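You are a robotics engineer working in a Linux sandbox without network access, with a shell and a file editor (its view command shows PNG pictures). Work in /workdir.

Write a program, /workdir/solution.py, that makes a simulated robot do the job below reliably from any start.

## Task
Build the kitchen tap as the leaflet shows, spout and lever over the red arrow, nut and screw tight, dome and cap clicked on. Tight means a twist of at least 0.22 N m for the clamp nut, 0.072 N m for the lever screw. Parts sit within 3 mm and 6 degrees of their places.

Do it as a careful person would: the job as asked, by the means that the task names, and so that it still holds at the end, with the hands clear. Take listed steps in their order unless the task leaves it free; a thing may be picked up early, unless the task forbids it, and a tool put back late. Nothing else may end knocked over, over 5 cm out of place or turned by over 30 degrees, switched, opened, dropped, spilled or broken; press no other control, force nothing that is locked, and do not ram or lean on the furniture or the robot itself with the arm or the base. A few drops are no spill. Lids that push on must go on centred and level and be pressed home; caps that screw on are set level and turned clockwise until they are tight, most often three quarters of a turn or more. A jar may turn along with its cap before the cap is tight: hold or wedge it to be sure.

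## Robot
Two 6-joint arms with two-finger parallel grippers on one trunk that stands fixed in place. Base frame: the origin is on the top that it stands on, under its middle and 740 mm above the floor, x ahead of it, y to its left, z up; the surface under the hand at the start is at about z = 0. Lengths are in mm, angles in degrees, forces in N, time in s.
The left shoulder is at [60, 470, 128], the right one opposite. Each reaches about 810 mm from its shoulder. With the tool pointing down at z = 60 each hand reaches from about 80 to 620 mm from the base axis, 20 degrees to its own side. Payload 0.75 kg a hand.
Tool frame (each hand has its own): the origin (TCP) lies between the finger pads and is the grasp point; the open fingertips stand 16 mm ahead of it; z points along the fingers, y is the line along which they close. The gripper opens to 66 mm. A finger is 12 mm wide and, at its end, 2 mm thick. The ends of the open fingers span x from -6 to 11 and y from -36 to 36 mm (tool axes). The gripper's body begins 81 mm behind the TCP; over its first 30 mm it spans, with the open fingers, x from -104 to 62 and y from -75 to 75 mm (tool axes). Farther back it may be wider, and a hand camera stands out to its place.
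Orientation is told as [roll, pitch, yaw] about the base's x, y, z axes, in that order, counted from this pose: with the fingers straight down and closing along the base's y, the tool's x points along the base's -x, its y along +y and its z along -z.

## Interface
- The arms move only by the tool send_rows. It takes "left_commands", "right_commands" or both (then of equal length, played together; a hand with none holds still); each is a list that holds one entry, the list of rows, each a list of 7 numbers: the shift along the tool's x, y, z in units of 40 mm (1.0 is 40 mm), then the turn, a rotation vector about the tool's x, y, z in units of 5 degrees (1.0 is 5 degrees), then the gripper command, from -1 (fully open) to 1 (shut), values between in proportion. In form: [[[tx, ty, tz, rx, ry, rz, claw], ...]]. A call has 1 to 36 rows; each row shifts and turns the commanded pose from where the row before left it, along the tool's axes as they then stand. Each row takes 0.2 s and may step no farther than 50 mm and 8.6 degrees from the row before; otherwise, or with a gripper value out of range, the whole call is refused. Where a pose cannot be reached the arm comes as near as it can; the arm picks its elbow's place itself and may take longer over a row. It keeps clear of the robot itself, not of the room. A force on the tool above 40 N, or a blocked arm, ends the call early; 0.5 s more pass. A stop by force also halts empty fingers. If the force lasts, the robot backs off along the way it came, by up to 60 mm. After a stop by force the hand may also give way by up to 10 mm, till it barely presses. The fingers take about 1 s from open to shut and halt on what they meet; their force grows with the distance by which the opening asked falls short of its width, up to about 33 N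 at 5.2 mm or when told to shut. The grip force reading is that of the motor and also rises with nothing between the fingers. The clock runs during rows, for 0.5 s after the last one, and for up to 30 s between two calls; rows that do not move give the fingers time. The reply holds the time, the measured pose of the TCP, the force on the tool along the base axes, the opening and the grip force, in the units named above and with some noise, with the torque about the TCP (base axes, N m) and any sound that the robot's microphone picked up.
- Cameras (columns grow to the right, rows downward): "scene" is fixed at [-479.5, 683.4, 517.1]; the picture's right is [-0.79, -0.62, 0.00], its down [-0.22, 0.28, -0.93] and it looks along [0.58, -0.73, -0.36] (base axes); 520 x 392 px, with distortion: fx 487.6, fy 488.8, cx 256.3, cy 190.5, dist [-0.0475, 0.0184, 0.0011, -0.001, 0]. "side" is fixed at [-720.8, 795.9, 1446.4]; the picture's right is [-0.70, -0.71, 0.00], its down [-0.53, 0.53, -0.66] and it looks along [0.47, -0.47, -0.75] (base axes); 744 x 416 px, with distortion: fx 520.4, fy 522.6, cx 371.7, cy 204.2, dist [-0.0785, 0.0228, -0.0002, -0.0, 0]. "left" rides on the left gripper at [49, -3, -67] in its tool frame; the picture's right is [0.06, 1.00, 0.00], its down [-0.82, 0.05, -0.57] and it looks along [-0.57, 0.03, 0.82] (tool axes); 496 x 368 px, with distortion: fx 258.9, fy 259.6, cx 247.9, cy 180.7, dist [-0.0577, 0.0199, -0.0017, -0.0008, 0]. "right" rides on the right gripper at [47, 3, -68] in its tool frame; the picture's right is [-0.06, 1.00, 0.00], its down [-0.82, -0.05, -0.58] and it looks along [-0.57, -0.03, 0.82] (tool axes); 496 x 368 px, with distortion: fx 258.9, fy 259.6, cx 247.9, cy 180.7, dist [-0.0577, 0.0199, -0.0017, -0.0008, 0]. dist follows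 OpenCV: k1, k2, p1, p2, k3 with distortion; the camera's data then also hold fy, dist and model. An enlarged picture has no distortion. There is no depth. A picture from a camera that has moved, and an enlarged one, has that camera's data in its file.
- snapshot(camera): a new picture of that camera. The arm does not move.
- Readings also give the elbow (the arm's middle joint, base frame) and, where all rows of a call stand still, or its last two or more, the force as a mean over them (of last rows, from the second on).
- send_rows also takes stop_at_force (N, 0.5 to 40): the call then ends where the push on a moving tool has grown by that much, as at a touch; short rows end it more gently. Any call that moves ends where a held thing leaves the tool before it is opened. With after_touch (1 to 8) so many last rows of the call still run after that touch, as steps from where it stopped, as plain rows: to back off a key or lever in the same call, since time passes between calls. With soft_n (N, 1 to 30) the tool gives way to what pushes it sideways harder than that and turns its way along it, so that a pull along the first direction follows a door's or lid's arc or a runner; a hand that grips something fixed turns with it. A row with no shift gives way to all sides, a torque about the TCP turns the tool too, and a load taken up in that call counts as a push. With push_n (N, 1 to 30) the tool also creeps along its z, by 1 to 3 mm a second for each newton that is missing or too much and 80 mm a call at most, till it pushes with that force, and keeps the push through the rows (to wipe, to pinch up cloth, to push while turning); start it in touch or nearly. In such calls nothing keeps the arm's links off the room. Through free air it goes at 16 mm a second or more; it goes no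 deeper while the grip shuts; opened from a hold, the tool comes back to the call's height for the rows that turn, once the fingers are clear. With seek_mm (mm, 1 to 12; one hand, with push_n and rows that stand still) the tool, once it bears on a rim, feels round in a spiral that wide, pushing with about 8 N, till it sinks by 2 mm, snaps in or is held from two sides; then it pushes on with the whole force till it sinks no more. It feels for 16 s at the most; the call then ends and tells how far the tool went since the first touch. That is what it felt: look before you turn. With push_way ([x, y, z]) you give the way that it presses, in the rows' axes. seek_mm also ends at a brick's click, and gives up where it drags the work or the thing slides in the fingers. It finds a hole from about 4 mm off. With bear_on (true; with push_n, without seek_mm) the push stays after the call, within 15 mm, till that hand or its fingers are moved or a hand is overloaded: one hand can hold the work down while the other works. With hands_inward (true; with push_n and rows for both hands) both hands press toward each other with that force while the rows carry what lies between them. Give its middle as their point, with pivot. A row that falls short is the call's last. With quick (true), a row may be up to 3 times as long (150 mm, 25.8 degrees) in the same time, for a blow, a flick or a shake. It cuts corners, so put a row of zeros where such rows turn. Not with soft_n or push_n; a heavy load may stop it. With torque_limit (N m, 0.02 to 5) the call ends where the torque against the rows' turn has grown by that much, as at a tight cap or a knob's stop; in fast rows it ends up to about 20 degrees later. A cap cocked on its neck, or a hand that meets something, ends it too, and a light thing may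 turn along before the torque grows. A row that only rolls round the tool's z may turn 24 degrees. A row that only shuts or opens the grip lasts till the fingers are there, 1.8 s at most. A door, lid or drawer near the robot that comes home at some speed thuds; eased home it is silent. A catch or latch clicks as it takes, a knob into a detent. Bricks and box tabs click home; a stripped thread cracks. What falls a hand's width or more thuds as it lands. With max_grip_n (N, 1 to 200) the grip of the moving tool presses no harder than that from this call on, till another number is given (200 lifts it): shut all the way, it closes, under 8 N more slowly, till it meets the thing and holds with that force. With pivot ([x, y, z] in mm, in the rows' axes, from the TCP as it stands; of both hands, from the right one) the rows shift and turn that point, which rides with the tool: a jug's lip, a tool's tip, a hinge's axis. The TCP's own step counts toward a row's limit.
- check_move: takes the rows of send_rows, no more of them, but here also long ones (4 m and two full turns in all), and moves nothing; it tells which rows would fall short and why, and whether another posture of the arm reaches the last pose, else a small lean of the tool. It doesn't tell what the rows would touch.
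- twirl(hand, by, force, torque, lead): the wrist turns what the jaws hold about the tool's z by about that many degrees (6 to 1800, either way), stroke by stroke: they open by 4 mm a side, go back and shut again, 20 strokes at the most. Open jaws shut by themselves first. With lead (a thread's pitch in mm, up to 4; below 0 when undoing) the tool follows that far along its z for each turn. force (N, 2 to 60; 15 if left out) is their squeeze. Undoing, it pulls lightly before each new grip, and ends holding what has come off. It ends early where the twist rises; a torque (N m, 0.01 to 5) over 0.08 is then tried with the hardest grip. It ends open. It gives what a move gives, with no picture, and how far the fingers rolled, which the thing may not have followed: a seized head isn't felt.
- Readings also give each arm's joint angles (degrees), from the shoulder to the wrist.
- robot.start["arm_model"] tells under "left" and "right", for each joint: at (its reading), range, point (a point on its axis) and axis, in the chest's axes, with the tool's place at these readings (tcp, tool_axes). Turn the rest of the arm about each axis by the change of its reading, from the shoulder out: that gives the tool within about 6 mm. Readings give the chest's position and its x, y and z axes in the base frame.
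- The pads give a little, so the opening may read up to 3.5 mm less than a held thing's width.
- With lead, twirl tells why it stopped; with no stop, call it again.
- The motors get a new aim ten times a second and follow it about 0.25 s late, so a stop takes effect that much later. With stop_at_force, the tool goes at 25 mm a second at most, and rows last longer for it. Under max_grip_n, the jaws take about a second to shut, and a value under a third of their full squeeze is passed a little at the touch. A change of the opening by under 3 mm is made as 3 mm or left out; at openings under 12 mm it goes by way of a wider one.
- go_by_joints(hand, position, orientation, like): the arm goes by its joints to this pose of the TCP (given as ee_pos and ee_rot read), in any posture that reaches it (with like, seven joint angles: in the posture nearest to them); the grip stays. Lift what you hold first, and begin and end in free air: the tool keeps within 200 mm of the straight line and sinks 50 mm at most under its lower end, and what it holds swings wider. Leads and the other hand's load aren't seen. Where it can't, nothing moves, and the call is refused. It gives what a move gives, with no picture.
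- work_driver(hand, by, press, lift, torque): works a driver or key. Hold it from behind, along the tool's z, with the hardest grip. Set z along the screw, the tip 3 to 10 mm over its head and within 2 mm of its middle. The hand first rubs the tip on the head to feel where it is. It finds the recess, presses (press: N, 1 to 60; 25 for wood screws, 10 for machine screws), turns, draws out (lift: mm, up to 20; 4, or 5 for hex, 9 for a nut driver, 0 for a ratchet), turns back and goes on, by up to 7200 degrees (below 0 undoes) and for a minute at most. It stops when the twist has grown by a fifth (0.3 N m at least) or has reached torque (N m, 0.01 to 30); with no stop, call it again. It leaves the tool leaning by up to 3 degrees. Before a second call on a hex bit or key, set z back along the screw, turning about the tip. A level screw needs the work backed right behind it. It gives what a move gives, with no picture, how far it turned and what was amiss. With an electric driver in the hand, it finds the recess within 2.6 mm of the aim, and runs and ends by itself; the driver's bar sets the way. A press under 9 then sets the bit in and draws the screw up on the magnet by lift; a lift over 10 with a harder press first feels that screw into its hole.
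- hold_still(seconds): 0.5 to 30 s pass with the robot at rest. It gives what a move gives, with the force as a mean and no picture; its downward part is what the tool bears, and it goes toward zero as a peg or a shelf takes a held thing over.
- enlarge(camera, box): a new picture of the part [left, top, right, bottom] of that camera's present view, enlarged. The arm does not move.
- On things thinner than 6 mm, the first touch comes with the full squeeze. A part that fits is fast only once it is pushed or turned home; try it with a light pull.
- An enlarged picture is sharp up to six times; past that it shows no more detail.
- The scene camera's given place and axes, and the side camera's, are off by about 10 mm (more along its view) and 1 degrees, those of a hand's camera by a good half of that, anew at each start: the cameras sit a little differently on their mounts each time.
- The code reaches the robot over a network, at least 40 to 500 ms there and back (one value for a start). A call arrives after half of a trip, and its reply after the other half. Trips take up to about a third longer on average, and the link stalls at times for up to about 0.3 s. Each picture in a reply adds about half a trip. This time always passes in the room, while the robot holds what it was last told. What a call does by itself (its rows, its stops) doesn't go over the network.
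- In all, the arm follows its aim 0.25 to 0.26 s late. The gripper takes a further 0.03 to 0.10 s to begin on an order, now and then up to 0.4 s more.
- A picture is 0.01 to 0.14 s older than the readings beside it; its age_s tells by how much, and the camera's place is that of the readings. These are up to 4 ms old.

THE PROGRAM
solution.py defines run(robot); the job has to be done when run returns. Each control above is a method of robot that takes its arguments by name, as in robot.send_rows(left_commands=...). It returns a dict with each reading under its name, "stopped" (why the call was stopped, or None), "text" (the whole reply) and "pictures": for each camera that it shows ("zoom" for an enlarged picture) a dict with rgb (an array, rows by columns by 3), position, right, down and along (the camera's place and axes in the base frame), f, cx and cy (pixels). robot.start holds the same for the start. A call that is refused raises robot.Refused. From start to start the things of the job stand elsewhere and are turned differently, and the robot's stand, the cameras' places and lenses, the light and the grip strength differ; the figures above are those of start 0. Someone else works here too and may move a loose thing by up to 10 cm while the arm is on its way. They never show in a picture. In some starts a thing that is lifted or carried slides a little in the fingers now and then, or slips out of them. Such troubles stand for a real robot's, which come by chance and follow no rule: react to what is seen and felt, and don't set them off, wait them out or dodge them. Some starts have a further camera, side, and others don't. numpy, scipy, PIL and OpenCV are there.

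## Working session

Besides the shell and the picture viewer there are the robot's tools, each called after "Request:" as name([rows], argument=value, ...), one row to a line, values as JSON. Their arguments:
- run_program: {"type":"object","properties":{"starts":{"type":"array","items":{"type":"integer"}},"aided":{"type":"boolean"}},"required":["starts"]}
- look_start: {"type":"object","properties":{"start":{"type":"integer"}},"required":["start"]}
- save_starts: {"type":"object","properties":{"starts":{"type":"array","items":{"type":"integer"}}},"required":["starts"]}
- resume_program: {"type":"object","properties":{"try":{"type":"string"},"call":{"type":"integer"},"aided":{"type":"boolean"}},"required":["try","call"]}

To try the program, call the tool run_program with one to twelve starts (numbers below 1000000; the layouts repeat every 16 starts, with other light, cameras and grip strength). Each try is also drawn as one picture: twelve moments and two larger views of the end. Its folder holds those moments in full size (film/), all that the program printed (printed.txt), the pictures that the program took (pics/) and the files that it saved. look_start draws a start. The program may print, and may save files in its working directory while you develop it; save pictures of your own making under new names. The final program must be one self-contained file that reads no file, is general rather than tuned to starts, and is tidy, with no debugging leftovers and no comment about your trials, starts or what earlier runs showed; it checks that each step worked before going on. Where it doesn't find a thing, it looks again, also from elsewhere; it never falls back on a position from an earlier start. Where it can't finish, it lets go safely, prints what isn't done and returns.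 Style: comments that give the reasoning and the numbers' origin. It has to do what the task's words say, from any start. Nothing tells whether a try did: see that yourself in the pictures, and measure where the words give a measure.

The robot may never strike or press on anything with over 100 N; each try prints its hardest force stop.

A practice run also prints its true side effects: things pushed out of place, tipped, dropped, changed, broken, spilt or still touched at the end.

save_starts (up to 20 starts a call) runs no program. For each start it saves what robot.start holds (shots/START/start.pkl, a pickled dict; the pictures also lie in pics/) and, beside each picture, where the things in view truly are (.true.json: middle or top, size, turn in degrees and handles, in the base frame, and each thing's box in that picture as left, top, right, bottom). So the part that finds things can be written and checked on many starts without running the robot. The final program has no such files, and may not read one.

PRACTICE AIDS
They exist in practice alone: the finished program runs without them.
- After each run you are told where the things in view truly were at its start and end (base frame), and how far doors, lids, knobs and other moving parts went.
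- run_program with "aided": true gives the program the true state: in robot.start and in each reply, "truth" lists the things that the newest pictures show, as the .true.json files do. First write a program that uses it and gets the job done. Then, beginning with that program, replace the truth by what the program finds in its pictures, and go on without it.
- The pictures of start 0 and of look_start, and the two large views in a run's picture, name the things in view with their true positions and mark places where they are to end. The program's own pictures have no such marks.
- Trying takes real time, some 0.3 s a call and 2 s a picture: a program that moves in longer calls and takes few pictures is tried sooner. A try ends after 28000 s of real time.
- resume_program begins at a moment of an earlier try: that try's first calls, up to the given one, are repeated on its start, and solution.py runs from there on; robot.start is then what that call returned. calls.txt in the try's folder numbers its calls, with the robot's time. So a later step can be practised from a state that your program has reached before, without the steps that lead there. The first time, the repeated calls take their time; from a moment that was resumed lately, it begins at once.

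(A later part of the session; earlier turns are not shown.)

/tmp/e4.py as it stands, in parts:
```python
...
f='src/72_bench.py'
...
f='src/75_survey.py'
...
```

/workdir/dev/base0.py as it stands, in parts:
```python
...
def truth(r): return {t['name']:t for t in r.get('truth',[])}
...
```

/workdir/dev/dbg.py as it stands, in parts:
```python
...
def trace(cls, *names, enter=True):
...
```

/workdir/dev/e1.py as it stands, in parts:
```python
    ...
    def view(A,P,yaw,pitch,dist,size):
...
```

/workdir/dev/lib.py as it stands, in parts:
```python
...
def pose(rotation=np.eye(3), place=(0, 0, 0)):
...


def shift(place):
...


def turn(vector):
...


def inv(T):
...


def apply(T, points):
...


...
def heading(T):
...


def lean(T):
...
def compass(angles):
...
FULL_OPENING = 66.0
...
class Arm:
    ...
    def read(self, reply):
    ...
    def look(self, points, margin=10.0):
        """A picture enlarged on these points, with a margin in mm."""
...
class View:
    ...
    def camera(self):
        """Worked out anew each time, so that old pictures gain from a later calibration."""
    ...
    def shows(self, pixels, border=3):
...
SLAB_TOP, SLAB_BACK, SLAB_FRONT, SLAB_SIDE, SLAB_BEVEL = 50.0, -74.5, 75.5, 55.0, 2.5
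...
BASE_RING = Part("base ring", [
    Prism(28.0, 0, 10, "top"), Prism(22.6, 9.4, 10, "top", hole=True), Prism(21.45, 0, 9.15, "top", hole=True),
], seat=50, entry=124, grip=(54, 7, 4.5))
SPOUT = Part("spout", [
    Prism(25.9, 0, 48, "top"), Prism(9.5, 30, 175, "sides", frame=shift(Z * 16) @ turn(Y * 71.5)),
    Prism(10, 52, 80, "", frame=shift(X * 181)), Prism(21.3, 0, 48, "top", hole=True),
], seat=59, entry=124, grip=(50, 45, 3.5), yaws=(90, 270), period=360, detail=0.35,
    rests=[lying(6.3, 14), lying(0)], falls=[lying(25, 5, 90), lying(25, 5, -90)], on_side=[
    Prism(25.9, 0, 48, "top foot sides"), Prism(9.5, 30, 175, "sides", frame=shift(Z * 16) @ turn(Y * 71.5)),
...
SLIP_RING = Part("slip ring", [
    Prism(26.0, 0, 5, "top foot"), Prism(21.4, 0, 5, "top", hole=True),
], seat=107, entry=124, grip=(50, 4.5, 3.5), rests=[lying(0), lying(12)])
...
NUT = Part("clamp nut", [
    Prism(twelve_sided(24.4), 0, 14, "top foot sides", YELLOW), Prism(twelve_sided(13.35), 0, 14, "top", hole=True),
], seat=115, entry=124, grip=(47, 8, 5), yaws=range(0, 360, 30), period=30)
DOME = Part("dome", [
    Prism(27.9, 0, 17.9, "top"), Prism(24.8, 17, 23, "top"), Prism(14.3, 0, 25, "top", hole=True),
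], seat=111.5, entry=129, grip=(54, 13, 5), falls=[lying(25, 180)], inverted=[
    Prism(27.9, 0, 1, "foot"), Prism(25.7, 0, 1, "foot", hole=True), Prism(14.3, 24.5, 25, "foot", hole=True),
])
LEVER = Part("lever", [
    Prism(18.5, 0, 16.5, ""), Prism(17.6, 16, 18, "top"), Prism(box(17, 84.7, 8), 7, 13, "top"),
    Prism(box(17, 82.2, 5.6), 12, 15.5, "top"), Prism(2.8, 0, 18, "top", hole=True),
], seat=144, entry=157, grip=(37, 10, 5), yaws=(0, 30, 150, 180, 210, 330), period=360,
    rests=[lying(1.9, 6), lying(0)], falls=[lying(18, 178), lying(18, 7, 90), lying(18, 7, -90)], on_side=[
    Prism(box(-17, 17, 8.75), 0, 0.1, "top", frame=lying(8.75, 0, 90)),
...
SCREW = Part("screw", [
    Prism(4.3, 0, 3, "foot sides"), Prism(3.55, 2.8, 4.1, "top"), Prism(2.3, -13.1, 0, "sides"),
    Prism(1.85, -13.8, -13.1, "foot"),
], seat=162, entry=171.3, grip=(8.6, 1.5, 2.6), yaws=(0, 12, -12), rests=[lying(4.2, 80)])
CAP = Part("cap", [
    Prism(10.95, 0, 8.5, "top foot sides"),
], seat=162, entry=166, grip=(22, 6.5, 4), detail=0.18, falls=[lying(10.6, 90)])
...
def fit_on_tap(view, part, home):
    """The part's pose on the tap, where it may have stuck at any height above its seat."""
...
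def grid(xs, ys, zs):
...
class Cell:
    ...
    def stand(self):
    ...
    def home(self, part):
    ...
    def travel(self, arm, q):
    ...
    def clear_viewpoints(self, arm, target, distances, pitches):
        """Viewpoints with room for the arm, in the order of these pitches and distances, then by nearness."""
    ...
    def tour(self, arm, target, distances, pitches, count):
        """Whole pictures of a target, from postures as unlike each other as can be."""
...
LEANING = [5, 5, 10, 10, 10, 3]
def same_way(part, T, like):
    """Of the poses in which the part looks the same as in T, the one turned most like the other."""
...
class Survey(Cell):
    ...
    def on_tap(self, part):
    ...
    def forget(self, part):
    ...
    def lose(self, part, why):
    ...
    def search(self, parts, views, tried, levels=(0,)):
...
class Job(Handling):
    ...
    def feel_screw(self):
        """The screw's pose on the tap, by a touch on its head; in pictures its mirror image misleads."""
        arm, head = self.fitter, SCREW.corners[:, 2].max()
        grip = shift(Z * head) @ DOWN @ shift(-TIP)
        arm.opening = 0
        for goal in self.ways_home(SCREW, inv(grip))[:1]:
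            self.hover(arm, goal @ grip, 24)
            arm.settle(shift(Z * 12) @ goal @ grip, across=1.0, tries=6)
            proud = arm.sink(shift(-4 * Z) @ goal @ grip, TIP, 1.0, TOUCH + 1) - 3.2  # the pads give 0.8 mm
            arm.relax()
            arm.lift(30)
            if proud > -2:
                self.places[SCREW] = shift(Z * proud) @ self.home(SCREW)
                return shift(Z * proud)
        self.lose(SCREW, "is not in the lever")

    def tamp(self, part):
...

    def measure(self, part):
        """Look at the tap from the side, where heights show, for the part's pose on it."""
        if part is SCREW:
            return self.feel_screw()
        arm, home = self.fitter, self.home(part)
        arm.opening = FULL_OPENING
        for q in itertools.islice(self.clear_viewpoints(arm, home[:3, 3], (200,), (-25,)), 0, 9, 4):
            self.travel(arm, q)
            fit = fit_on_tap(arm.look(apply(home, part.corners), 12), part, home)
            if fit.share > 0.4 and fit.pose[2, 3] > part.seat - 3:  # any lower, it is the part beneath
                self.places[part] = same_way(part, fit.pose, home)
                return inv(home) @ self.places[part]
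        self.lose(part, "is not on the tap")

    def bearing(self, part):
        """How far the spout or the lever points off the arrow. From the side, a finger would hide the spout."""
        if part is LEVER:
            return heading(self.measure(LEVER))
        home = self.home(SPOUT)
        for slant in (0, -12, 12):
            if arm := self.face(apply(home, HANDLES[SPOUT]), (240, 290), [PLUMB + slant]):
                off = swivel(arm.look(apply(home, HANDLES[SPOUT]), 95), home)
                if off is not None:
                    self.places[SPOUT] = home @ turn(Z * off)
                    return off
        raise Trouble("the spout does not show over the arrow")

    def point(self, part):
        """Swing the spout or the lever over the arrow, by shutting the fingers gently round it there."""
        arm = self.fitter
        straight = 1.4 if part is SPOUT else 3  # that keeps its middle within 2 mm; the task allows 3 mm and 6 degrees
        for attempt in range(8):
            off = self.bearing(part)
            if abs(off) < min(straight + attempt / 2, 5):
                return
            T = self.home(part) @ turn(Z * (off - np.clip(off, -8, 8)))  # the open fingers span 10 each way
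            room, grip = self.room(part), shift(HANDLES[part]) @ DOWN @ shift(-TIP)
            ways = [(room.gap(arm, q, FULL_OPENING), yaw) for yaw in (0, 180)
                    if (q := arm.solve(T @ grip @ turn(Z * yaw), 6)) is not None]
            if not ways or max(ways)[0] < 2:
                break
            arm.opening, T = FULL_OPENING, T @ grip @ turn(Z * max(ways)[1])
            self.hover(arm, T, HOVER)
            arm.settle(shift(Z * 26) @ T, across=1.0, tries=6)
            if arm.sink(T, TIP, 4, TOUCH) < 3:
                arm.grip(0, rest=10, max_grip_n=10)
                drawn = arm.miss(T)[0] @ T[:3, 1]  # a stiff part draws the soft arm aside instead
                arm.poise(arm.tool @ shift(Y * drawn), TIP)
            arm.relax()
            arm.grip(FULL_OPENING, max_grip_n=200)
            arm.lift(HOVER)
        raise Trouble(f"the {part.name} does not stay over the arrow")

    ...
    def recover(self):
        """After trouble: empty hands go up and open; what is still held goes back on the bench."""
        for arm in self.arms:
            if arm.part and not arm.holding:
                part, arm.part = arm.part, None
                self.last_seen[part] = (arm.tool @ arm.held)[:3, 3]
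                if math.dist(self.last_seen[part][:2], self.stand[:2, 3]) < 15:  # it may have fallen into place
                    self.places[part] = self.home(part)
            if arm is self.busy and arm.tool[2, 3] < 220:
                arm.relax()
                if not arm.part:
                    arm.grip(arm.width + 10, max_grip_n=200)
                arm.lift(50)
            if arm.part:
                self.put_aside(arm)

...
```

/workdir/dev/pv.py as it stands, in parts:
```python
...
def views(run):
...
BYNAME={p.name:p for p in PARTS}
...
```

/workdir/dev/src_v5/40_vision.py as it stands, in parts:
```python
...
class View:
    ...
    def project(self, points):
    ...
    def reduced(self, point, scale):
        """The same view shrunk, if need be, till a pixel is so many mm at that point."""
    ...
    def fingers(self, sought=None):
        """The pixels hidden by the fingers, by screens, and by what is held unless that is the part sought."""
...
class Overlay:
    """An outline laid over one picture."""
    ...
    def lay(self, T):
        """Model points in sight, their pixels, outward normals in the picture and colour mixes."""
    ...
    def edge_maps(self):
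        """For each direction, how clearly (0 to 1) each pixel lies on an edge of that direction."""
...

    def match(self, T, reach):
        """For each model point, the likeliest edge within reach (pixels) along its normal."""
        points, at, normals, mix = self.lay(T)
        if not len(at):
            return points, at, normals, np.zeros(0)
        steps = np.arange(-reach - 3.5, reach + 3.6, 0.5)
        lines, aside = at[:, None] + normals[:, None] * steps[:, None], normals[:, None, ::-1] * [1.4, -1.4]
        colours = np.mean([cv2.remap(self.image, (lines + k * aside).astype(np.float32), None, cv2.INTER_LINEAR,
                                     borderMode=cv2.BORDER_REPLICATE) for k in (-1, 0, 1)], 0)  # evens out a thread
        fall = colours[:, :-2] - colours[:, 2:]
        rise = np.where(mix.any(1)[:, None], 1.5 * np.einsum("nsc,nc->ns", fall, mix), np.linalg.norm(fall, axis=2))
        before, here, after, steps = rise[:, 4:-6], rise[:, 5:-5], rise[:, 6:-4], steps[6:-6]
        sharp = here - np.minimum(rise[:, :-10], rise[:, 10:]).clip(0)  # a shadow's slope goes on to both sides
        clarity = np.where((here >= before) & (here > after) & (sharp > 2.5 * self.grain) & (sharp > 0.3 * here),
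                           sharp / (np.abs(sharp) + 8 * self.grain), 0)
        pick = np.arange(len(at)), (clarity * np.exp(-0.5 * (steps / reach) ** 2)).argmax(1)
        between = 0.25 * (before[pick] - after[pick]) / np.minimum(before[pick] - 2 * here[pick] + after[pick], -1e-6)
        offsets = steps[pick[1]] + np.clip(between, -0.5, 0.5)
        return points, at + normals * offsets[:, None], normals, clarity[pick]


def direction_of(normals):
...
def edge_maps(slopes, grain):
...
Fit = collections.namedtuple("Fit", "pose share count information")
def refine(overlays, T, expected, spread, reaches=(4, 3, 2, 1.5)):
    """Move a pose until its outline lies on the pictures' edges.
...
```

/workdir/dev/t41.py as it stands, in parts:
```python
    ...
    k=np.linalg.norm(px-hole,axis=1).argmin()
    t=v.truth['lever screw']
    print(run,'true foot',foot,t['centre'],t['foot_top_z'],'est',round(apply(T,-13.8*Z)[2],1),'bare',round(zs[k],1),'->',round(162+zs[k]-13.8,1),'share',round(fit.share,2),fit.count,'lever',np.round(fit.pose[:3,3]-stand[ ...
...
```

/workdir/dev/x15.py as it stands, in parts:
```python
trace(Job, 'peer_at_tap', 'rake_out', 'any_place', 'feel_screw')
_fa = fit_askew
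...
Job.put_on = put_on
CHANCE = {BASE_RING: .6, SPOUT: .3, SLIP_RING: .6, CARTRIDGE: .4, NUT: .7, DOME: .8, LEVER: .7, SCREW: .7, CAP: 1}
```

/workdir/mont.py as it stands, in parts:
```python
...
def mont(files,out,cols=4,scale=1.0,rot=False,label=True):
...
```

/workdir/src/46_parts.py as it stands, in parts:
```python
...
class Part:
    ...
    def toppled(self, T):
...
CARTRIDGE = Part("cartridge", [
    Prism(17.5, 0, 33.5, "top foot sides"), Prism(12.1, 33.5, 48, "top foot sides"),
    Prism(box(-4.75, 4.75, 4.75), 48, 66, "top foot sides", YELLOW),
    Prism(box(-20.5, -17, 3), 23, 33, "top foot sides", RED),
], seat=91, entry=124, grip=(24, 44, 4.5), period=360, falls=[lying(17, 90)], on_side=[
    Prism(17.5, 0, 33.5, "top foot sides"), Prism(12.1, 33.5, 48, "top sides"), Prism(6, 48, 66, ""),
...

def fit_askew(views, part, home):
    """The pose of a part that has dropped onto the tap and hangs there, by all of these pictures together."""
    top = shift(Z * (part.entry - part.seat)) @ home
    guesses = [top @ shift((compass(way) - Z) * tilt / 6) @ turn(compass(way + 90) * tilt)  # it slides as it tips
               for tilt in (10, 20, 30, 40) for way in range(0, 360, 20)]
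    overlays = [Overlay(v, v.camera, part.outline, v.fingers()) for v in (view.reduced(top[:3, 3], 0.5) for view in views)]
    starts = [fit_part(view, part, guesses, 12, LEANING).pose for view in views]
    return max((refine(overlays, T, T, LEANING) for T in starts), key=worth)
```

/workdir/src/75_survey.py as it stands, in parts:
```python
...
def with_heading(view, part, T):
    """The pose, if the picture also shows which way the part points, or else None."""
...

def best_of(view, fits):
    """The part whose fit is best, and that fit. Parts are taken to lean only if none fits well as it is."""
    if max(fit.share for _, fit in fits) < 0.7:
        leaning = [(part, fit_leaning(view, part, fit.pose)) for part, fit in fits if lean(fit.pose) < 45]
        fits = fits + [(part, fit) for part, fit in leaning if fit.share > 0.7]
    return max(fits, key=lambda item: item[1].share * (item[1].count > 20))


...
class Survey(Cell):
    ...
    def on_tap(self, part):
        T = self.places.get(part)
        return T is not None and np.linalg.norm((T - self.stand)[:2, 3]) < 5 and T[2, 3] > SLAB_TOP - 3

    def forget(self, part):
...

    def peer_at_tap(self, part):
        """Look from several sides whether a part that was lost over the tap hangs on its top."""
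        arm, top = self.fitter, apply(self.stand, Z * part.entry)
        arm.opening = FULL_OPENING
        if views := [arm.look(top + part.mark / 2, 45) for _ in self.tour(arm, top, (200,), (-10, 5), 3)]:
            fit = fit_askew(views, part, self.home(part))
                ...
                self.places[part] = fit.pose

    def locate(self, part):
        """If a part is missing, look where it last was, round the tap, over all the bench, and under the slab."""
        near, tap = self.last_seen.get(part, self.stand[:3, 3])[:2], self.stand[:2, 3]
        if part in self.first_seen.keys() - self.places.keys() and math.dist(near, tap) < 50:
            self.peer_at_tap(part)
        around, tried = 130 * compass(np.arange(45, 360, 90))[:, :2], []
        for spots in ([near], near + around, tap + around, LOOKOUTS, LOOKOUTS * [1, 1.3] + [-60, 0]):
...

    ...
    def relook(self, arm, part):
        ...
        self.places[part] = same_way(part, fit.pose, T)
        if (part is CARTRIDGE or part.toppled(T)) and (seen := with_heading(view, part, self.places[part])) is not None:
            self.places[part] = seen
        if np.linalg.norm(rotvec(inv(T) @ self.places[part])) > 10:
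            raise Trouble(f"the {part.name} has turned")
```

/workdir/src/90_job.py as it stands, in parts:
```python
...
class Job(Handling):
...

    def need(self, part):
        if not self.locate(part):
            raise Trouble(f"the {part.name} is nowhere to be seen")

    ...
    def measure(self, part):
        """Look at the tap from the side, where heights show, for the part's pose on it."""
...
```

```bash
cd /workdir && python3 - <<'E'
import re
def sub(f,a,b):
    s=open(f).read(); assert s.count(a)==1,(f,a,s.count(a)); open(f,'w').write(s.replace(a,b))
s=open('src/46_parts.py').read(); i=s.index('def fit_askew')
open('src/46_parts.py','w').write(s[:i]+'''def fit_askew(views, part, top):
    """The pose of a part that has dropped onto the tap and hangs there, by all of these pictures together."""
    coarse, fine = ([Overlay(v, v.camera, part.outline, v.fingers()) for v in (view.reduced(top[:3, 3], k) for view in views)]
                    for k in (1.0, 0.5))
    moves, starts = grid(*[np.arange(-12, 12.1, 1.2)] * 3), []
    for tilt, way in itertools.product(range(7, 43, 7), range(0, 360, 15)):
        T = top @ turn(compass(way) * tilt)
        votes = sum(overlay.votes(T, moves) for overlay in coarse)
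        starts.append((votes.max(), shift(moves[votes.argmax()]) @ T))
    return max((refine(fine, T, T, LEANING) for _, T in sorted(starts, key=lambda start: -start[0])[:8]), key=worth)
''')
sub('src/40_vision.py','''    def match(self, T, reach):''','''    def votes(self, T, moves):
        """The outline's score after each of these small moves in space."""
        _, at, normals, _ = self.lay(T)
        steps = self.view.project(T[:3, 3] + moves) - self.view.project(T[:3, 3])
        columns, rows = np.round(at[:, None] + steps).astype(int).clip(0, self.view.size - 1).T
        return self.edge_maps[direction_of(normals), rows, columns].sum(1) - len(at) / 4

    def match(self, T, reach):''')
E
python3 build.py && cat > dev/t47.py <<'E'
from pv import *
import re,time
for run in sorted(glob.glob('runs/076_*')):
    S,vs=views(run); seen=collections.Counter()
    for l in open(run+'/trace.txt',errors='ignore'):
        m=re.search(r'ASKEW (\[.*?\]) ([a-z ]+) Fit(.*) true (.*)',l)
        if not m: continue
        seen[m[2]]+=1
        if seen[m[2]]>2: continue
        p=BYNAME[m[2]]; t=time.time(); f=fit_askew([vs[i] for i in eval(m[1])],p,S['stand']@shift(Z*(p.entry-5)))
        print(run[9:],m[1],p.name,np.round((f.pose-S['stand'])[:3,3],1),f'l{lean(f.pose):.0f} s{f.share:.2f} n{f.count}','old',m[3][-18:],m[4],f'{time.time()-t:.0f}s',flush=True)
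E
export OMP_NUM_THREADS=1; PYTHONPATH=$PYTHONPATH:dev timeout 560 python3 dev/t47.py
```

```text
start0 [147, 149, 151] dome [ -0.2   0.2 122.4] l18 s0.89 n368 old  l18.5 s0.85 n352) ([226.0, 60.0, 135.0], -92.0, 19, [114.0, 156.0]) 11s
start0 [331, 333, 335] cap [ -2.7   4.9 149. ] l42 s0.48 n82 old 7 l28.6 s0.35 n55) ([109.0, 98.0, 5.0], -175.0, 180, [0.0, 11.0]) 5s
start1 [120, 122, 124] spout [ -7.1  11.4 124.7] l40 s0.29 n95 old 0 l44.5 s0.23 n78) ([167.0, 216.0, 19.0], 40.0, 90, [-14.0, 53.0]) 9s
start1 [227, 229, 231] slip ring [  0.5   1.  109. ] l16 s0.37 n138 old  l18.9 s0.31 n112) ([322.0, 40.0, 265.0], -68.0, 26, [249.0, 281.0]) 10s
start1 [384, 386, 388] slip ring [  0.9   0.9 109.6] l24 s0.38 n141 old  l29.0 s0.31 n115) ([278.0, 47.0, 243.0], -141.0, 38, [219.0, 267.0]) 9s
start12 [143, 145, 147] dome [ -0.4   0.4 117.2] l12 s0.92 n360 old  l11.3 s0.59 n237) ([281.0, 8.0, 131.0], -128.0, 12, [111.0, 150.0]) 11s
start12 [166, 168, 170] lever [ -1.3   5.6 152.9] l32 s0.83 n246 old  l31.2 s0.85 n249) ([279.0, 49.0, 143.0], 91.0, 33, [108.0, 179.0]) 9s
start13 [122, 124, 126] base ring [ -0.4  -0.1 117.1] l22 s0.85 n387 old  l21.6 s0.84 n382) ([278.0, 10.0, 122.0], 61.0, 21, [104.0, 141.0]) 12s
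start13 [185, 187, 189] dome [  0.9   0.6 117.4] l13 s0.88 n358 old  l13.1 s0.46 n190) ([278.0, 10.0, 130.0], -102.0, 13, [110.0, 151.0]) 10s
start13 [348, 350, 352] dome [  0.9   0.7 117.4] l13 s0.90 n362 old  l12.9 s0.35 n140) ([278.0, 10.0, 130.0], -102.0, 13, [110.0, 151.0]) 10s
start2 [133, 135, 137] base ring [  1.4   0.1 108.9] l24 s0.32 n148 old  l42.3 s0.28 n126) ([130.0, 138.0, 5.0], 157.0, 0, [0.0, 10.0]) 11s
start2 [175, 177, 179] cartridge [ -4.2  -3.1 118.2] l47 s0.21 n114 old  l50.5 s0.24 n117) ([341.0, 47.0, 141.0], 62.0, 71, [107.0, 176.0]) 16s
start2 [340, 342, 344] cartridge [-10.9   9.3 117.9] l45 s0.20 n112 old  l32.2 s0.20 n112) ([341.0, 47.0, 141.0], 62.0, 71, [107.0, 176.0]) 17s
start3 [139, 141, 143] spout [ 16.4  -1.8 107.3] l36 s0.20 n61 old 1 l31.6 s0.21 n71) ([376.0, 102.0, 19.0], 90.0, 90, [-14.0, 53.0]) 9s
start5 [129, 131, 133] base ring [  0.2   0.2 109.3] l14 s0.30 n139 old  l41.0 s0.30 n135) ([50.0, 61.0, 5.0], -104.0, 180, [0.0, 10.0]) 12s
start5 [197, 199, 201] lever [  0.2   3.1 152.2] l32 s0.83 n242 old  l32.0 s0.83 n244) ([330.0, 46.0, 143.0], 90.0, 32, [108.0, 179.0]) 10s
start7 [131, 133, 135] spout [  3.9  11.6 124.7] l30 s0.18 n57 old 4 l16.6 s0.16 n52) ([365.0, 97.0, 19.0], 105.0, 90, [-14.0, 53.0]) 8s
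start7 [208, 210, 212] dome [  0.   -0.2 121.5] l17 s0.90 n362 old  l16.6 s0.90 n362) ([280.0, 14.0, 134.0], 32.0, 17, [112.0, 157.0]) 10s
start7 [228, 230, 232] lever [ -8.9 -10.7 138.1] l42 s0.35 n114 old 3 l17.2 s0.29 n92) ([129.0, -23.0, 15.0], 96.0, 90, [-10.0, 40.0]) 9s
start8 [113, 115, 117] base ring [  2.3   2.4 107.7] l27 s0.34 n156 old  l42.6 s0.30 n137) ([481.0, 35.0, 28.0], -51.0, 90, [-6.0, 62.0]) 11s
start8 [268, 270, 272] base ring [  2.    1.6 108.6] l20 s0.34 n154 old  l41.0 s0.31 n139) ([481.0, 35.0, 28.0], -51.0, 90, [-6.0, 62.0]) 11s
start9 [134, 136, 138] clamp nut [ -0.5  -0.7 127.3] l23 s0.75 n283 old  l22.5 s0.83 n313) ([277.0, 58.0, 135.0], 176.0, 23, [115.0, 154.0]) 10s
start9 [154, 156, 158] dome [ -0.2   0.1 116.8] l13 s0.88 n354 old  l13.8 s0.43 n172) ([282.0, 59.0, 131.0], 51.0, 13, [112.0, 150.0]) 10s
start9 [316, 318, 320] dome [ -0.5   0.3 117.5] l13 s0.93 n377 old  l14.2 s0.79 n316) ([282.0, 59.0, 131.0], 51.0, 13, [112.0, 150.0]) 11s
start9 [336, 338, 340] lever [ -7.6  -2.2 139.7] l26 s0.34 n130 old  l41.9 s0.30 n113) ([257.0, 177.0, 9.0], -6.0, 0, [0.0, 18.0]) 11s
```

```bash
cd /workdir && cat > dev/t48.py <<'E'
from pv import *
ims=[]
for k,t0 in ((12,1103),(5,2227),(7,1784),(9,1368)):
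    S,vs=views(f'runs/076_start{k}'); n=0
    for v in vs:
        if v.side=='scene' or v.clock<t0: continue
        c=np.array(v.truth['lever screw']['centre']); p=v.project(c); sc=np.linalg.norm(c-v.camera[:3,3])/v.f
        if v.shows(p,60) and sc<0.5 and not v.fingers()[int(p[1]),int(p[0])]:
            im=cv2.resize(cv2.getRectSubPix(v.rgb[:,:,::-1].copy(),(int(80/sc),int(60/sc)),tuple(p)),(496,368),interpolation=cv2.INTER_CUBIC); cv2.putText(im,f'{k}:{v.index} {sc:.2f}',(3,14),0,.5,(0,0,255)); ims.append(im); n+=1
            if n==2: break
mont(ims,'v/a.png',4,0.7)
E
export OMP_NUM_THREADS=1; PYTHONPATH=$PYTHONPATH:dev timeout 560 python3 dev/t48.py
```

```text
(no output)
```

View /workdir/v/a.png

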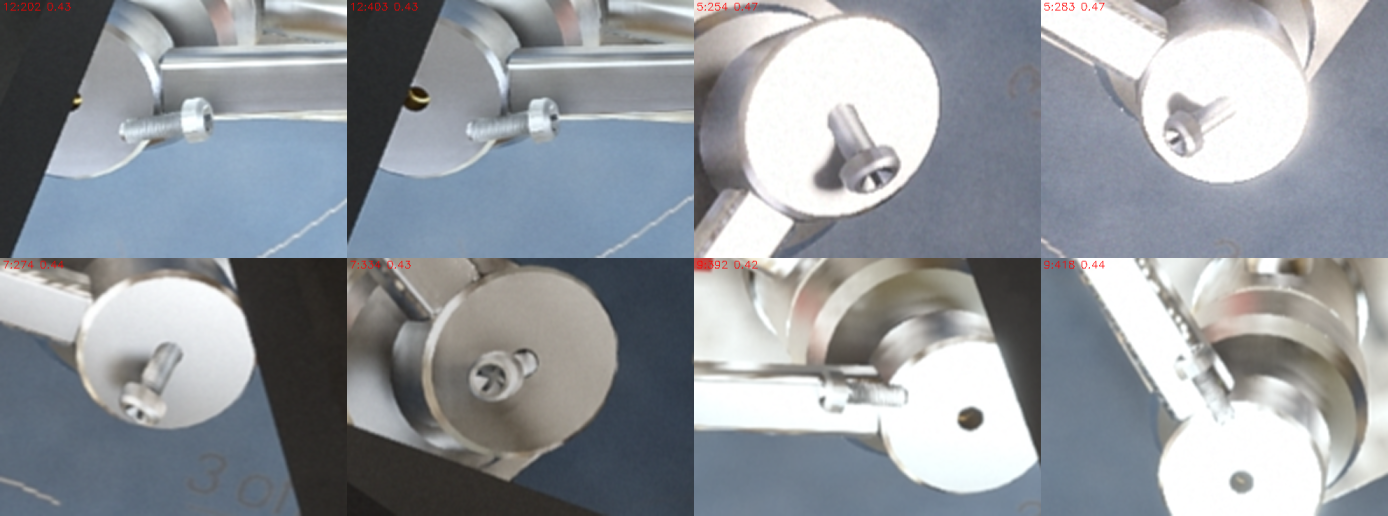

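```bash
cd /workdir && cat > dev/t49.py <<'E'
from pv import *
import time
def fit_s(views, part, top):
    coarse, fine = ([Overlay(v, v.camera, part.outline, v.fingers()) for v in (view.reduced(top[:3, 3], k) for view in views)] for k in (0.8, 0.3))
    moves, starts = grid(np.arange(-15, 36, 1.0),np.arange(-18, 18, 1.0),np.arange(-6,6.1,1.2))@top[:3,:3].T, []
    for tilt, way in itertools.product(range(20, 100, 12), range(0, 360, 15)):
        T = top @ turn(Z*way)@turn(Y*tilt)
        votes = sum(overlay.votes(T, moves) for overlay in coarse)
        starts.append((votes.max(), shift(moves[votes.argmax()]) @ T))
    return sorted((refine(fine, T, T, [8,8,10,3,3,3]) for _, T in sorted(starts, key=lambda start: -start[0])[:12]), key=worth)[::-1]
for k,t0 in ((12,1103),(5,2227),(7,1784),(9,1368),(0,895)):
    S,vs=views(f'runs/076_start{k}'); use=[]
    for v in vs:
        if v.side=='scene' or v.clock<t0 or (k==0 and v.clock>1200): continue
        c=np.array(v.truth['lever screw']['centre']) if k else apply(S['stand'],Z*165); p=v.project(c); sc=np.linalg.norm(c-v.camera[:3,3])/v.f
        if v.shows(p,50) and sc<0.55 and not v.fingers()[int(p[1]),int(p[0])] and all(np.linalg.norm((v.camera-u.camera)[:3,3])>60 for u in use): use.append(v)
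    t=time.time(); use=use[:3]
    print(k,[(v.index,v.side) for v in use],use[0].truth['lever screw'])
    for f in fit_s(use,SCREW,S['stand']@shift(Z*168))[:5]: print('   ',np.round(apply(f.pose,SCREW.mark),1),f'h{heading(f.pose):.0f} l{lean(f.pose):.0f} s{f.share:.2f} n{f.count}',round(time.time()-t))
E
export OMP_NUM_THREADS=1; PYTHONPATH=$PYTHONPATH:dev timeout 560 python3 dev/t49.py | cut -c1-220
```

```text
12 [(202, 'left'), (455, 'left')] {'name': 'lever screw', 'centre': [284.0, 32.0, 163.0], 'size': [9.0, 9.0, 18.0], 'yaw': -176.0, 'tilt': 92, 'foot_top_z': [157.0, 169.0]}
    [280.6  30.9 168.8] h-88 l73 s0.42 n79 3
    [278.6  27.3 171.8] h-167 l51 s0.30 n49 3
    [274.8  16.9 161.1] h-76 l71 s0.33 n43 3
    [285.2  16.8 166. ] h-135 l56 s0.33 n41 3
    [274.7  24.4 164.4] h-152 l54 s0.27 n48 3
5 [(241, 'left'), (254, 'left'), (287, 'left')] {'name': 'lever screw', 'centre': [326.0, 15.0, 165.0], 'size': [9.0, 9.0, 18.0], 'yaw': 69.0, 'tilt': 53, 'foot_top_z': [155.0, 176.0]}
    [326.6  17.9 165. ] h135 l56 s0.67 n157 18
    [326.1  18.2 164.8] h122 l51 s0.65 n146 18
    [326.1  18.2 164.6] h135 l51 s0.63 n143 18
    [325.8  18.  164.3] h122 l51 s0.62 n137 18
    [325.4  20.  163.2] h149 l30 s0.58 n119 18
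7 [(274, 'left'), (306, 'left'), (461, 'left')] {'name': 'lever screw', 'centre': [275.0, 13.0, 166.0], 'size': [9.0, 9.0, 18.0], 'yaw': 106.0, 'tilt': 51, 'foot_top_z': [155.0, 176.0]}
    [275.2  16.8 165.2] h144 l50 s0.72 n160 17
    [275.   16.6 164.4] h151 l49 s0.69 n157 17
    [275.1  16.8 164.9] h162 l50 s0.64 n147 17
    [273.   16.1 163.7] h120 l33 s0.64 n131 17
    [274.2  15.7 163.1] h136 l44 s0.59 n123 17
9 [(378, 'left'), (392, 'left'), (451, 'left')] {'name': 'lever screw', 'centre': [284.0, 85.0, 163.0], 'size': [9.0, 9.0, 18.0], 'yaw': 1.0, 'tilt': 93, 'foot_top_z': [157.0, 169.0]}
    [295.7  69.9 160.6] h-73 l94 s0.51 n87 11
    [295.7  69.8 160.7] h-65 l91 s0.49 n84 11
    [290.3  86.  160.7] h-31 l31 s0.46 n88 11
    [295.7  71.2 158.7] h106 l70 s0.47 n80 11
    [299.1  71.5 164.3] h116 l84 s0.45 n73 11
0 [(182, 'left'), (213, 'left'), (292, 'left')] {'name': 'lever screw', 'centre': [239.0, -372.0, 3.0], 'size': [9.0, 9.0, 18.0], 'yaw': -143.0, 'tilt': 80, 'foot_top_z': [-4.0, 11.0]}
    [236.9  58.9 159.1] h-106 l40 s0.50 n106 12
    [238.5  61.2 160.1] h-121 l68 s0.49 n98 12
    [234.4  60.6 161.4] h76 l38 s0.43 n89 12
    [231.3  64.8 158.4] h-30 l36 s0.39 n92 12
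    [233.5  62.5 158.9] h60 l20 s0.43 n82 12
```

```bash
cd /workdir && python3 - <<'E'
def sub(f,a,b):
    s=open(f).read(); assert s.count(a)==1,(f,a,s.count(a)); open(f,'w').write(s.replace(a,b))
s=open('src/46_parts.py').read(); i=s.index('\n\ndef fit_askew')
open('src/46_parts.py','w').write(s[:i])
f='src/75_survey.py'
sub(f,'''def best_of(view, fits):''','''def fit_askew(views, part, top):
    """The pose of a part that has dropped onto the tap and hangs there, by all of these pictures together."""
    def overlays(scale):
        return [Overlay(v, v.camera, part.outline, v.fingers()) for v in (view.reduced(top[:3, 3], scale) for view in views)]

    coarse, fine, moves, starts = overlays(1.0), overlays(0.5), grid(*[np.arange(-12, 12.1, 1.2)] * 3), []
    for tilt, way in itertools.product(range(7, 43, 7), range(0, 360, 15)):
        T = top @ turn(compass(way) * tilt)
        votes = sum(overlay.votes(T, moves) for overlay in coarse)
        starts.append((votes.max(), shift(moves[votes.argmax()]) @ T))
    return max((refine(fine, T, T, LEANING) for _, T in sorted(starts, key=lambda start: -start[0])[:8]), key=worth)


def best_of(view, fits):''')
s=open(f).read(); i=s.index('    def peer_at_tap'); j=s.index('    def locate')
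open(f,'w').write(s[:i]+s[j:])
sub(f,'''        if part in self.first_seen.keys() - self.places.keys() and math.dist(near, tap) < 50:
            self.peer_at_tap(part)
''','')
sub(f,'''        T = self.places.get(part)
        return T is not None and np.linalg.norm((T - self.stand)[:2, 3]) < 5 and T[2, 3] > SLAB_TOP - 3
''','''        """Whether a part sits straight on the tap, at its seat or on its way there."""
        if part not in self.places:
            return False
        off = inv(self.home(part)) @ self.places[part]
        return math.hypot(*off[:2, 3]) < 5 and abs(off[2, 3]) < 35 and lean(off) < 9
''')
sub(f,'''        if (part is CARTRIDGE or part.toppled(T)) and (seen := with_heading(view, part, self.places[part])) is not None:
            self.places[part] = seen
''','''        if fit.count > 20 and (part is CARTRIDGE or part.toppled(T)):  # enough of it shows to tell its way round
            seen = with_heading(view, part, self.places[part])
            self.places[part] = self.places[part] if seen is None else seen
''')
f='src/90_job.py'
sub(f,'''    def need(self, part):
        if not self.locate(part):
''','''    def seek_on_tap(self, part):
        """A part that was lost over the tap may hang askew on its top, or have fallen into place."""
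        arm, top = self.fitter, self.stand @ shift(Z * (part.entry - 5))
        arm.opening = FULL_OPENING
        if part is not SCREW:  # among the tap's own edges it is too small to tell
            views = [arm.look(apply(top, part.mark), 45) for _ in self.tour(arm, top[:3, 3], (200,), (-10, 5), 3)]
            if views and (fit := fit_askew(views, part, top)).share > 0.55 and fit.pose[2, 3] > part.seat + 2:
                self.places[part] = fit.pose
                return
        self.places[part] = self.home(part)
        self.measure(part)

    def need(self, part):
        if part in self.maybe_on_tap:
            self.maybe_on_tap.remove(part)
            self.seek_on_tap(part)
        if not self.locate(part):
''')
E
sed -n 15,50p src/90_job.py
```

```text
HANDLES = {SPOUT: (120, 0, 52), LEVER: (62, 0, 7)}


class Job(Handling):
    """Puts the parts on in order, and checks each before the next."""

    def __init__(self, robot):
        super().__init__(robot)
        self.done, self.twists, self.faults, self.setbacks = [], {}, [], []
        self.corrections = collections.Counter()
        self.trouble = None  # the failure that has yet to be recovered from

    def seek_on_tap(self, part):
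        """A part that was lost over the tap may hang askew on its top, or have fallen into place."""
        arm, top = self.fitter, self.stand @ shift(Z * (part.entry - 5))
        arm.opening = FULL_OPENING
        if part is not SCREW:  # among the tap's own edges it is too small to tell
            views = [arm.look(apply(top, part.mark), 45) for _ in self.tour(arm, top[:3, 3], (200,), (-10, 5), 3)]
            if views and (fit := fit_askew(views, part, top)).share > 0.55 and fit.pose[2, 3] > part.seat + 2:
                self.places[part] = fit.pose
                return
        self.places[part] = self.home(part)
        self.measure(part)

    def need(self, part):
        if part in self.maybe_on_tap:
            self.maybe_on_tap.remove(part)
            self.seek_on_tap(part)
        if not self.locate(part):
            raise Trouble(f"the {part.name} is nowhere to be seen")

    def clear_away(self, part):
        self.need(part)
        self.bring(part)

    def in_the_way(self, part):
```

```bash
cd /workdir && python3 - <<'E'
def sub(f,a,b):
    s=open(f).read(); assert s.count(a)==1,(f,a,s.count(a)); open(f,'w').write(s.replace(a,b))
f='src/90_job.py'
s=open(f).read(); i=s.index('    def seek_on_tap'); j=s.index('        if not self.locate(part):')
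open(f,'w').write(s[:i]+'''    def need(self, part):
        if part in self.last_seen.keys() - self.places.keys() and math.dist(self.last_seen[part][:2], self.stand[:2, 3]) < 50:
            self.seek_on_tap(part)
'''+s[j:])
sub(f,'''        """The screw's pose on the tap, by a touch on its head; in pictures its mirror image misleads."""''',
'''        """The screw's pose on the tap or None, by a touch on its head; in pictures its mirror image misleads."""''')
sub(f,'''                self.places[SCREW] = shift(Z * proud) @ self.home(SCREW)
                return shift(Z * proud)
        self.lose(SCREW, "is not in the lever")
''','''                return shift(Z * proud) @ self.home(SCREW)
        return None
''')
s=open(f).read(); i=s.index('    def measure'); j=s.index('    def bearing')
open(f,'w').write(s[:i]+'''    def find_straight(self, part):
        """The pose of a part that sits straight on the tap, or None. Its height shows best from the side."""
        if part is SCREW:
            return self.feel_screw()
        arm, home = self.fitter, self.home(part)
        arm.opening = FULL_OPENING
        least = 0.6 if part in (BASE_RING, SPOUT) else 0.4  # the bare body matches half of their outlines
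        for q in itertools.islice(self.clear_viewpoints(arm, home[:3, 3], (200,), (-25,)), 0, 9, 4):
            self.travel(arm, q)
            fit = fit_on_tap(arm.look(apply(home, part.corners), 12), part, home)
            if fit.share > least and fit.pose[2, 3] > part.seat - 3:  # any lower, it is the part beneath
                return same_way(part, fit.pose, home)
        return None

    def find_askew(self, part):
        """The pose of a part that hangs on the tap's top, or None."""
        if part is SCREW:  # it is too small to tell from the tap's own edges
            return None
        arm, top = self.fitter, self.stand @ shift(Z * (part.entry - 5))
        arm.opening = FULL_OPENING
        views = [arm.look(apply(top, part.mark / 2 + Z * 5), 45) for _ in self.tour(arm, top[:3, 3], (200,), (-10, 5), 3)]
        if views and (fit := fit_askew(views, part, top)).share > 0.55 and fit.pose[2, 3] > part.seat + 2:
            return fit.pose
        return None

    def seek_on_tap(self, part):
        """A part that was lost over the tap may have caught on its top, or have fallen into place."""
        self.places[part] = self.home(part)  # so that the arm keeps clear of it meanwhile
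        for find in (self.find_askew, self.find_straight):
            if (T := find(part)) is not None:
                self.places[part] = T
                return
        self.forget(part)

    def measure(self, part):
        """How a part that has been put on stands off its home."""
        if (T := self.find_straight(part)) is None:
            self.lose(part, "is not on the tap")
        self.places[part] = T
        return inv(self.home(part)) @ T

'''+s[j:])
sub(f,'''        arm = self.fitter
        if not self.on_tap(part):
''','''        arm = self.fitter
        self.need(part)
        if not self.on_tap(part):
''')
sub(f,'''                if math.dist(self.last_seen[part][:2], self.stand[:2, 3]) < 15:  # it may have fallen into place
                    self.places[part] = self.home(part)
''','')
sub('dev/x15.py',"'peer_at_tap', ","'seek_on_tap', 'find_straight', ")
sub('dev/x15.py',"CHANCE = {BASE_RING: .6, SPOUT: .3, SLIP_RING: .6, CARTRIDGE: .4, NUT: .7, DOME: .8, LEVER: .7, SCREW: .7, CAP: 1}","CHANCE = {BASE_RING: .5, SPOUT: .15, SLIP_RING: .9, CARTRIDGE: .3, NUT: .6, DOME: .5, LEVER: .4, SCREW: 0, CAP: 1}")
E
python3 build.py dbg.py aid.py tr.py x5.py x15.py && python3 -m pyflakes dev/lib.py 2>/dev/null; awk 'length>125' src/*.py; cat dev/smoke.py | head -30
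```

```text
        if part in self.last_seen.keys() - self.places.keys() and math.dist(self.last_seen[part][:2], self.stand[:2, 3]) < 50:
"""runs solution.py against a kinematic stand-in with vision stubbed: catches plain coding slips"""
import sys,os,pickle,json,glob,numpy as np
os.makedirs('/tmp/smoke',exist_ok=True); os.chdir('/tmp/smoke')
G={'__name__':'sol'}; exec(compile(open('/workdir/solution.py').read(),'/workdir/solution.py','exec'),G); globals().update({k:v for k,v in G.items() if k!='__name__'})
k=int(sys.argv[1]); truth={}
for f in glob.glob(f'/workdir/shots/{k}/pics/*.true.json'):
    j=json.load(open(f)); truth.update({t['name']:t for t in (j if isinstance(j,list) else j['things'])})
class R:
    class Refused(Exception): pass
    def __init__(s):
        s.start=pickle.load(open(f'/workdir/shots/{k}/start.pkl','rb')); s.start['truth']=list(truth.values()); s.t=0; s.turned=0
        s.ch={d:Chain(s.start,d) for d in('left','right')}; s.T={d:c.tool for d,c in s.ch.items()}; s.w={d:66 for d in s.ch}
    def reply(s):
        r=dict(clock=s.t,stopped=None,text='',heard='snap')
        for d,c in s.ch.items():
            q=c.inverse(s.T[d]); r.update({d+'_joint angles':np.insert(q,2,0).tolist(),d+'_ee_pos':s.T[d][:3,3].tolist(),d+'_ee_rot':Rotation.from_matrix((s.T[d]@DOWN)[:3,:3]).as_euler('xyz',degrees=True).tolist(),d+'_force':[0,0,1.],d+'_moment':[0,0,.5*(s.turned>900 and s.w[d]<50)],d+'_width':s.w[d]})
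        return r
    def send_rows(s,**kw):
        for d in s.ch:
            for row in kw.get(d+'_commands',[[]])[0]:
                row=np.array(row); assert np.linalg.norm(row[:3])*40<=50 and np.linalg.norm(row[3:6])*5<=(8.6 if row[:5].any() else 24),row
                s.T[d]=s.T[d]@pose(rot(row[3:6]*5),row[:3]*40); s.t+=.2
                if 'torque_limit' in kw: s.turned+=row[5]*5
                c=D.cell; a=c.arms[d=='right']; p=a.part or PARTS[min(len(c.done),8)]; s.w[d]=p.span if row[6]>.99 else (1-row[6])*33
        s.t+=.7; return s.reply()
    def go_by_joints(s,hand,position,orientation,like):
        s.T[hand]=pose(Rotation.from_euler('xyz',orientation,degrees=True).as_matrix(),position)@DOWN; return s.reply()
    def hold_still(s,seconds): return s.reply()
    def snapshot(s,camera): return dict(pictures={camera:s.start['pictures'][camera]},text='')
    def enlarge(s,camera,box):
```

```bash
cd /workdir && python3 - <<'E'
def sub(f,a,b):
    s=open(f).read(); assert s.count(a)==1,(f,a,s.count(a)); open(f,'w').write(s.replace(a,b))
sub('src/90_job.py','''        if part in self.last_seen.keys() - self.places.keys() and math.dist(self.last_seen[part][:2], self.stand[:2, 3]) < 50:
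''','''        lost = part in self.last_seen and part not in self.places
        if lost and math.dist(self.last_seen[part][:2], self.stand[:2, 3]) < 50:
''')
E
python3 build.py dbg.py aid.py tr.py x5.py x15.py && python3 -c "import solution"
```

```text
(no output)
```

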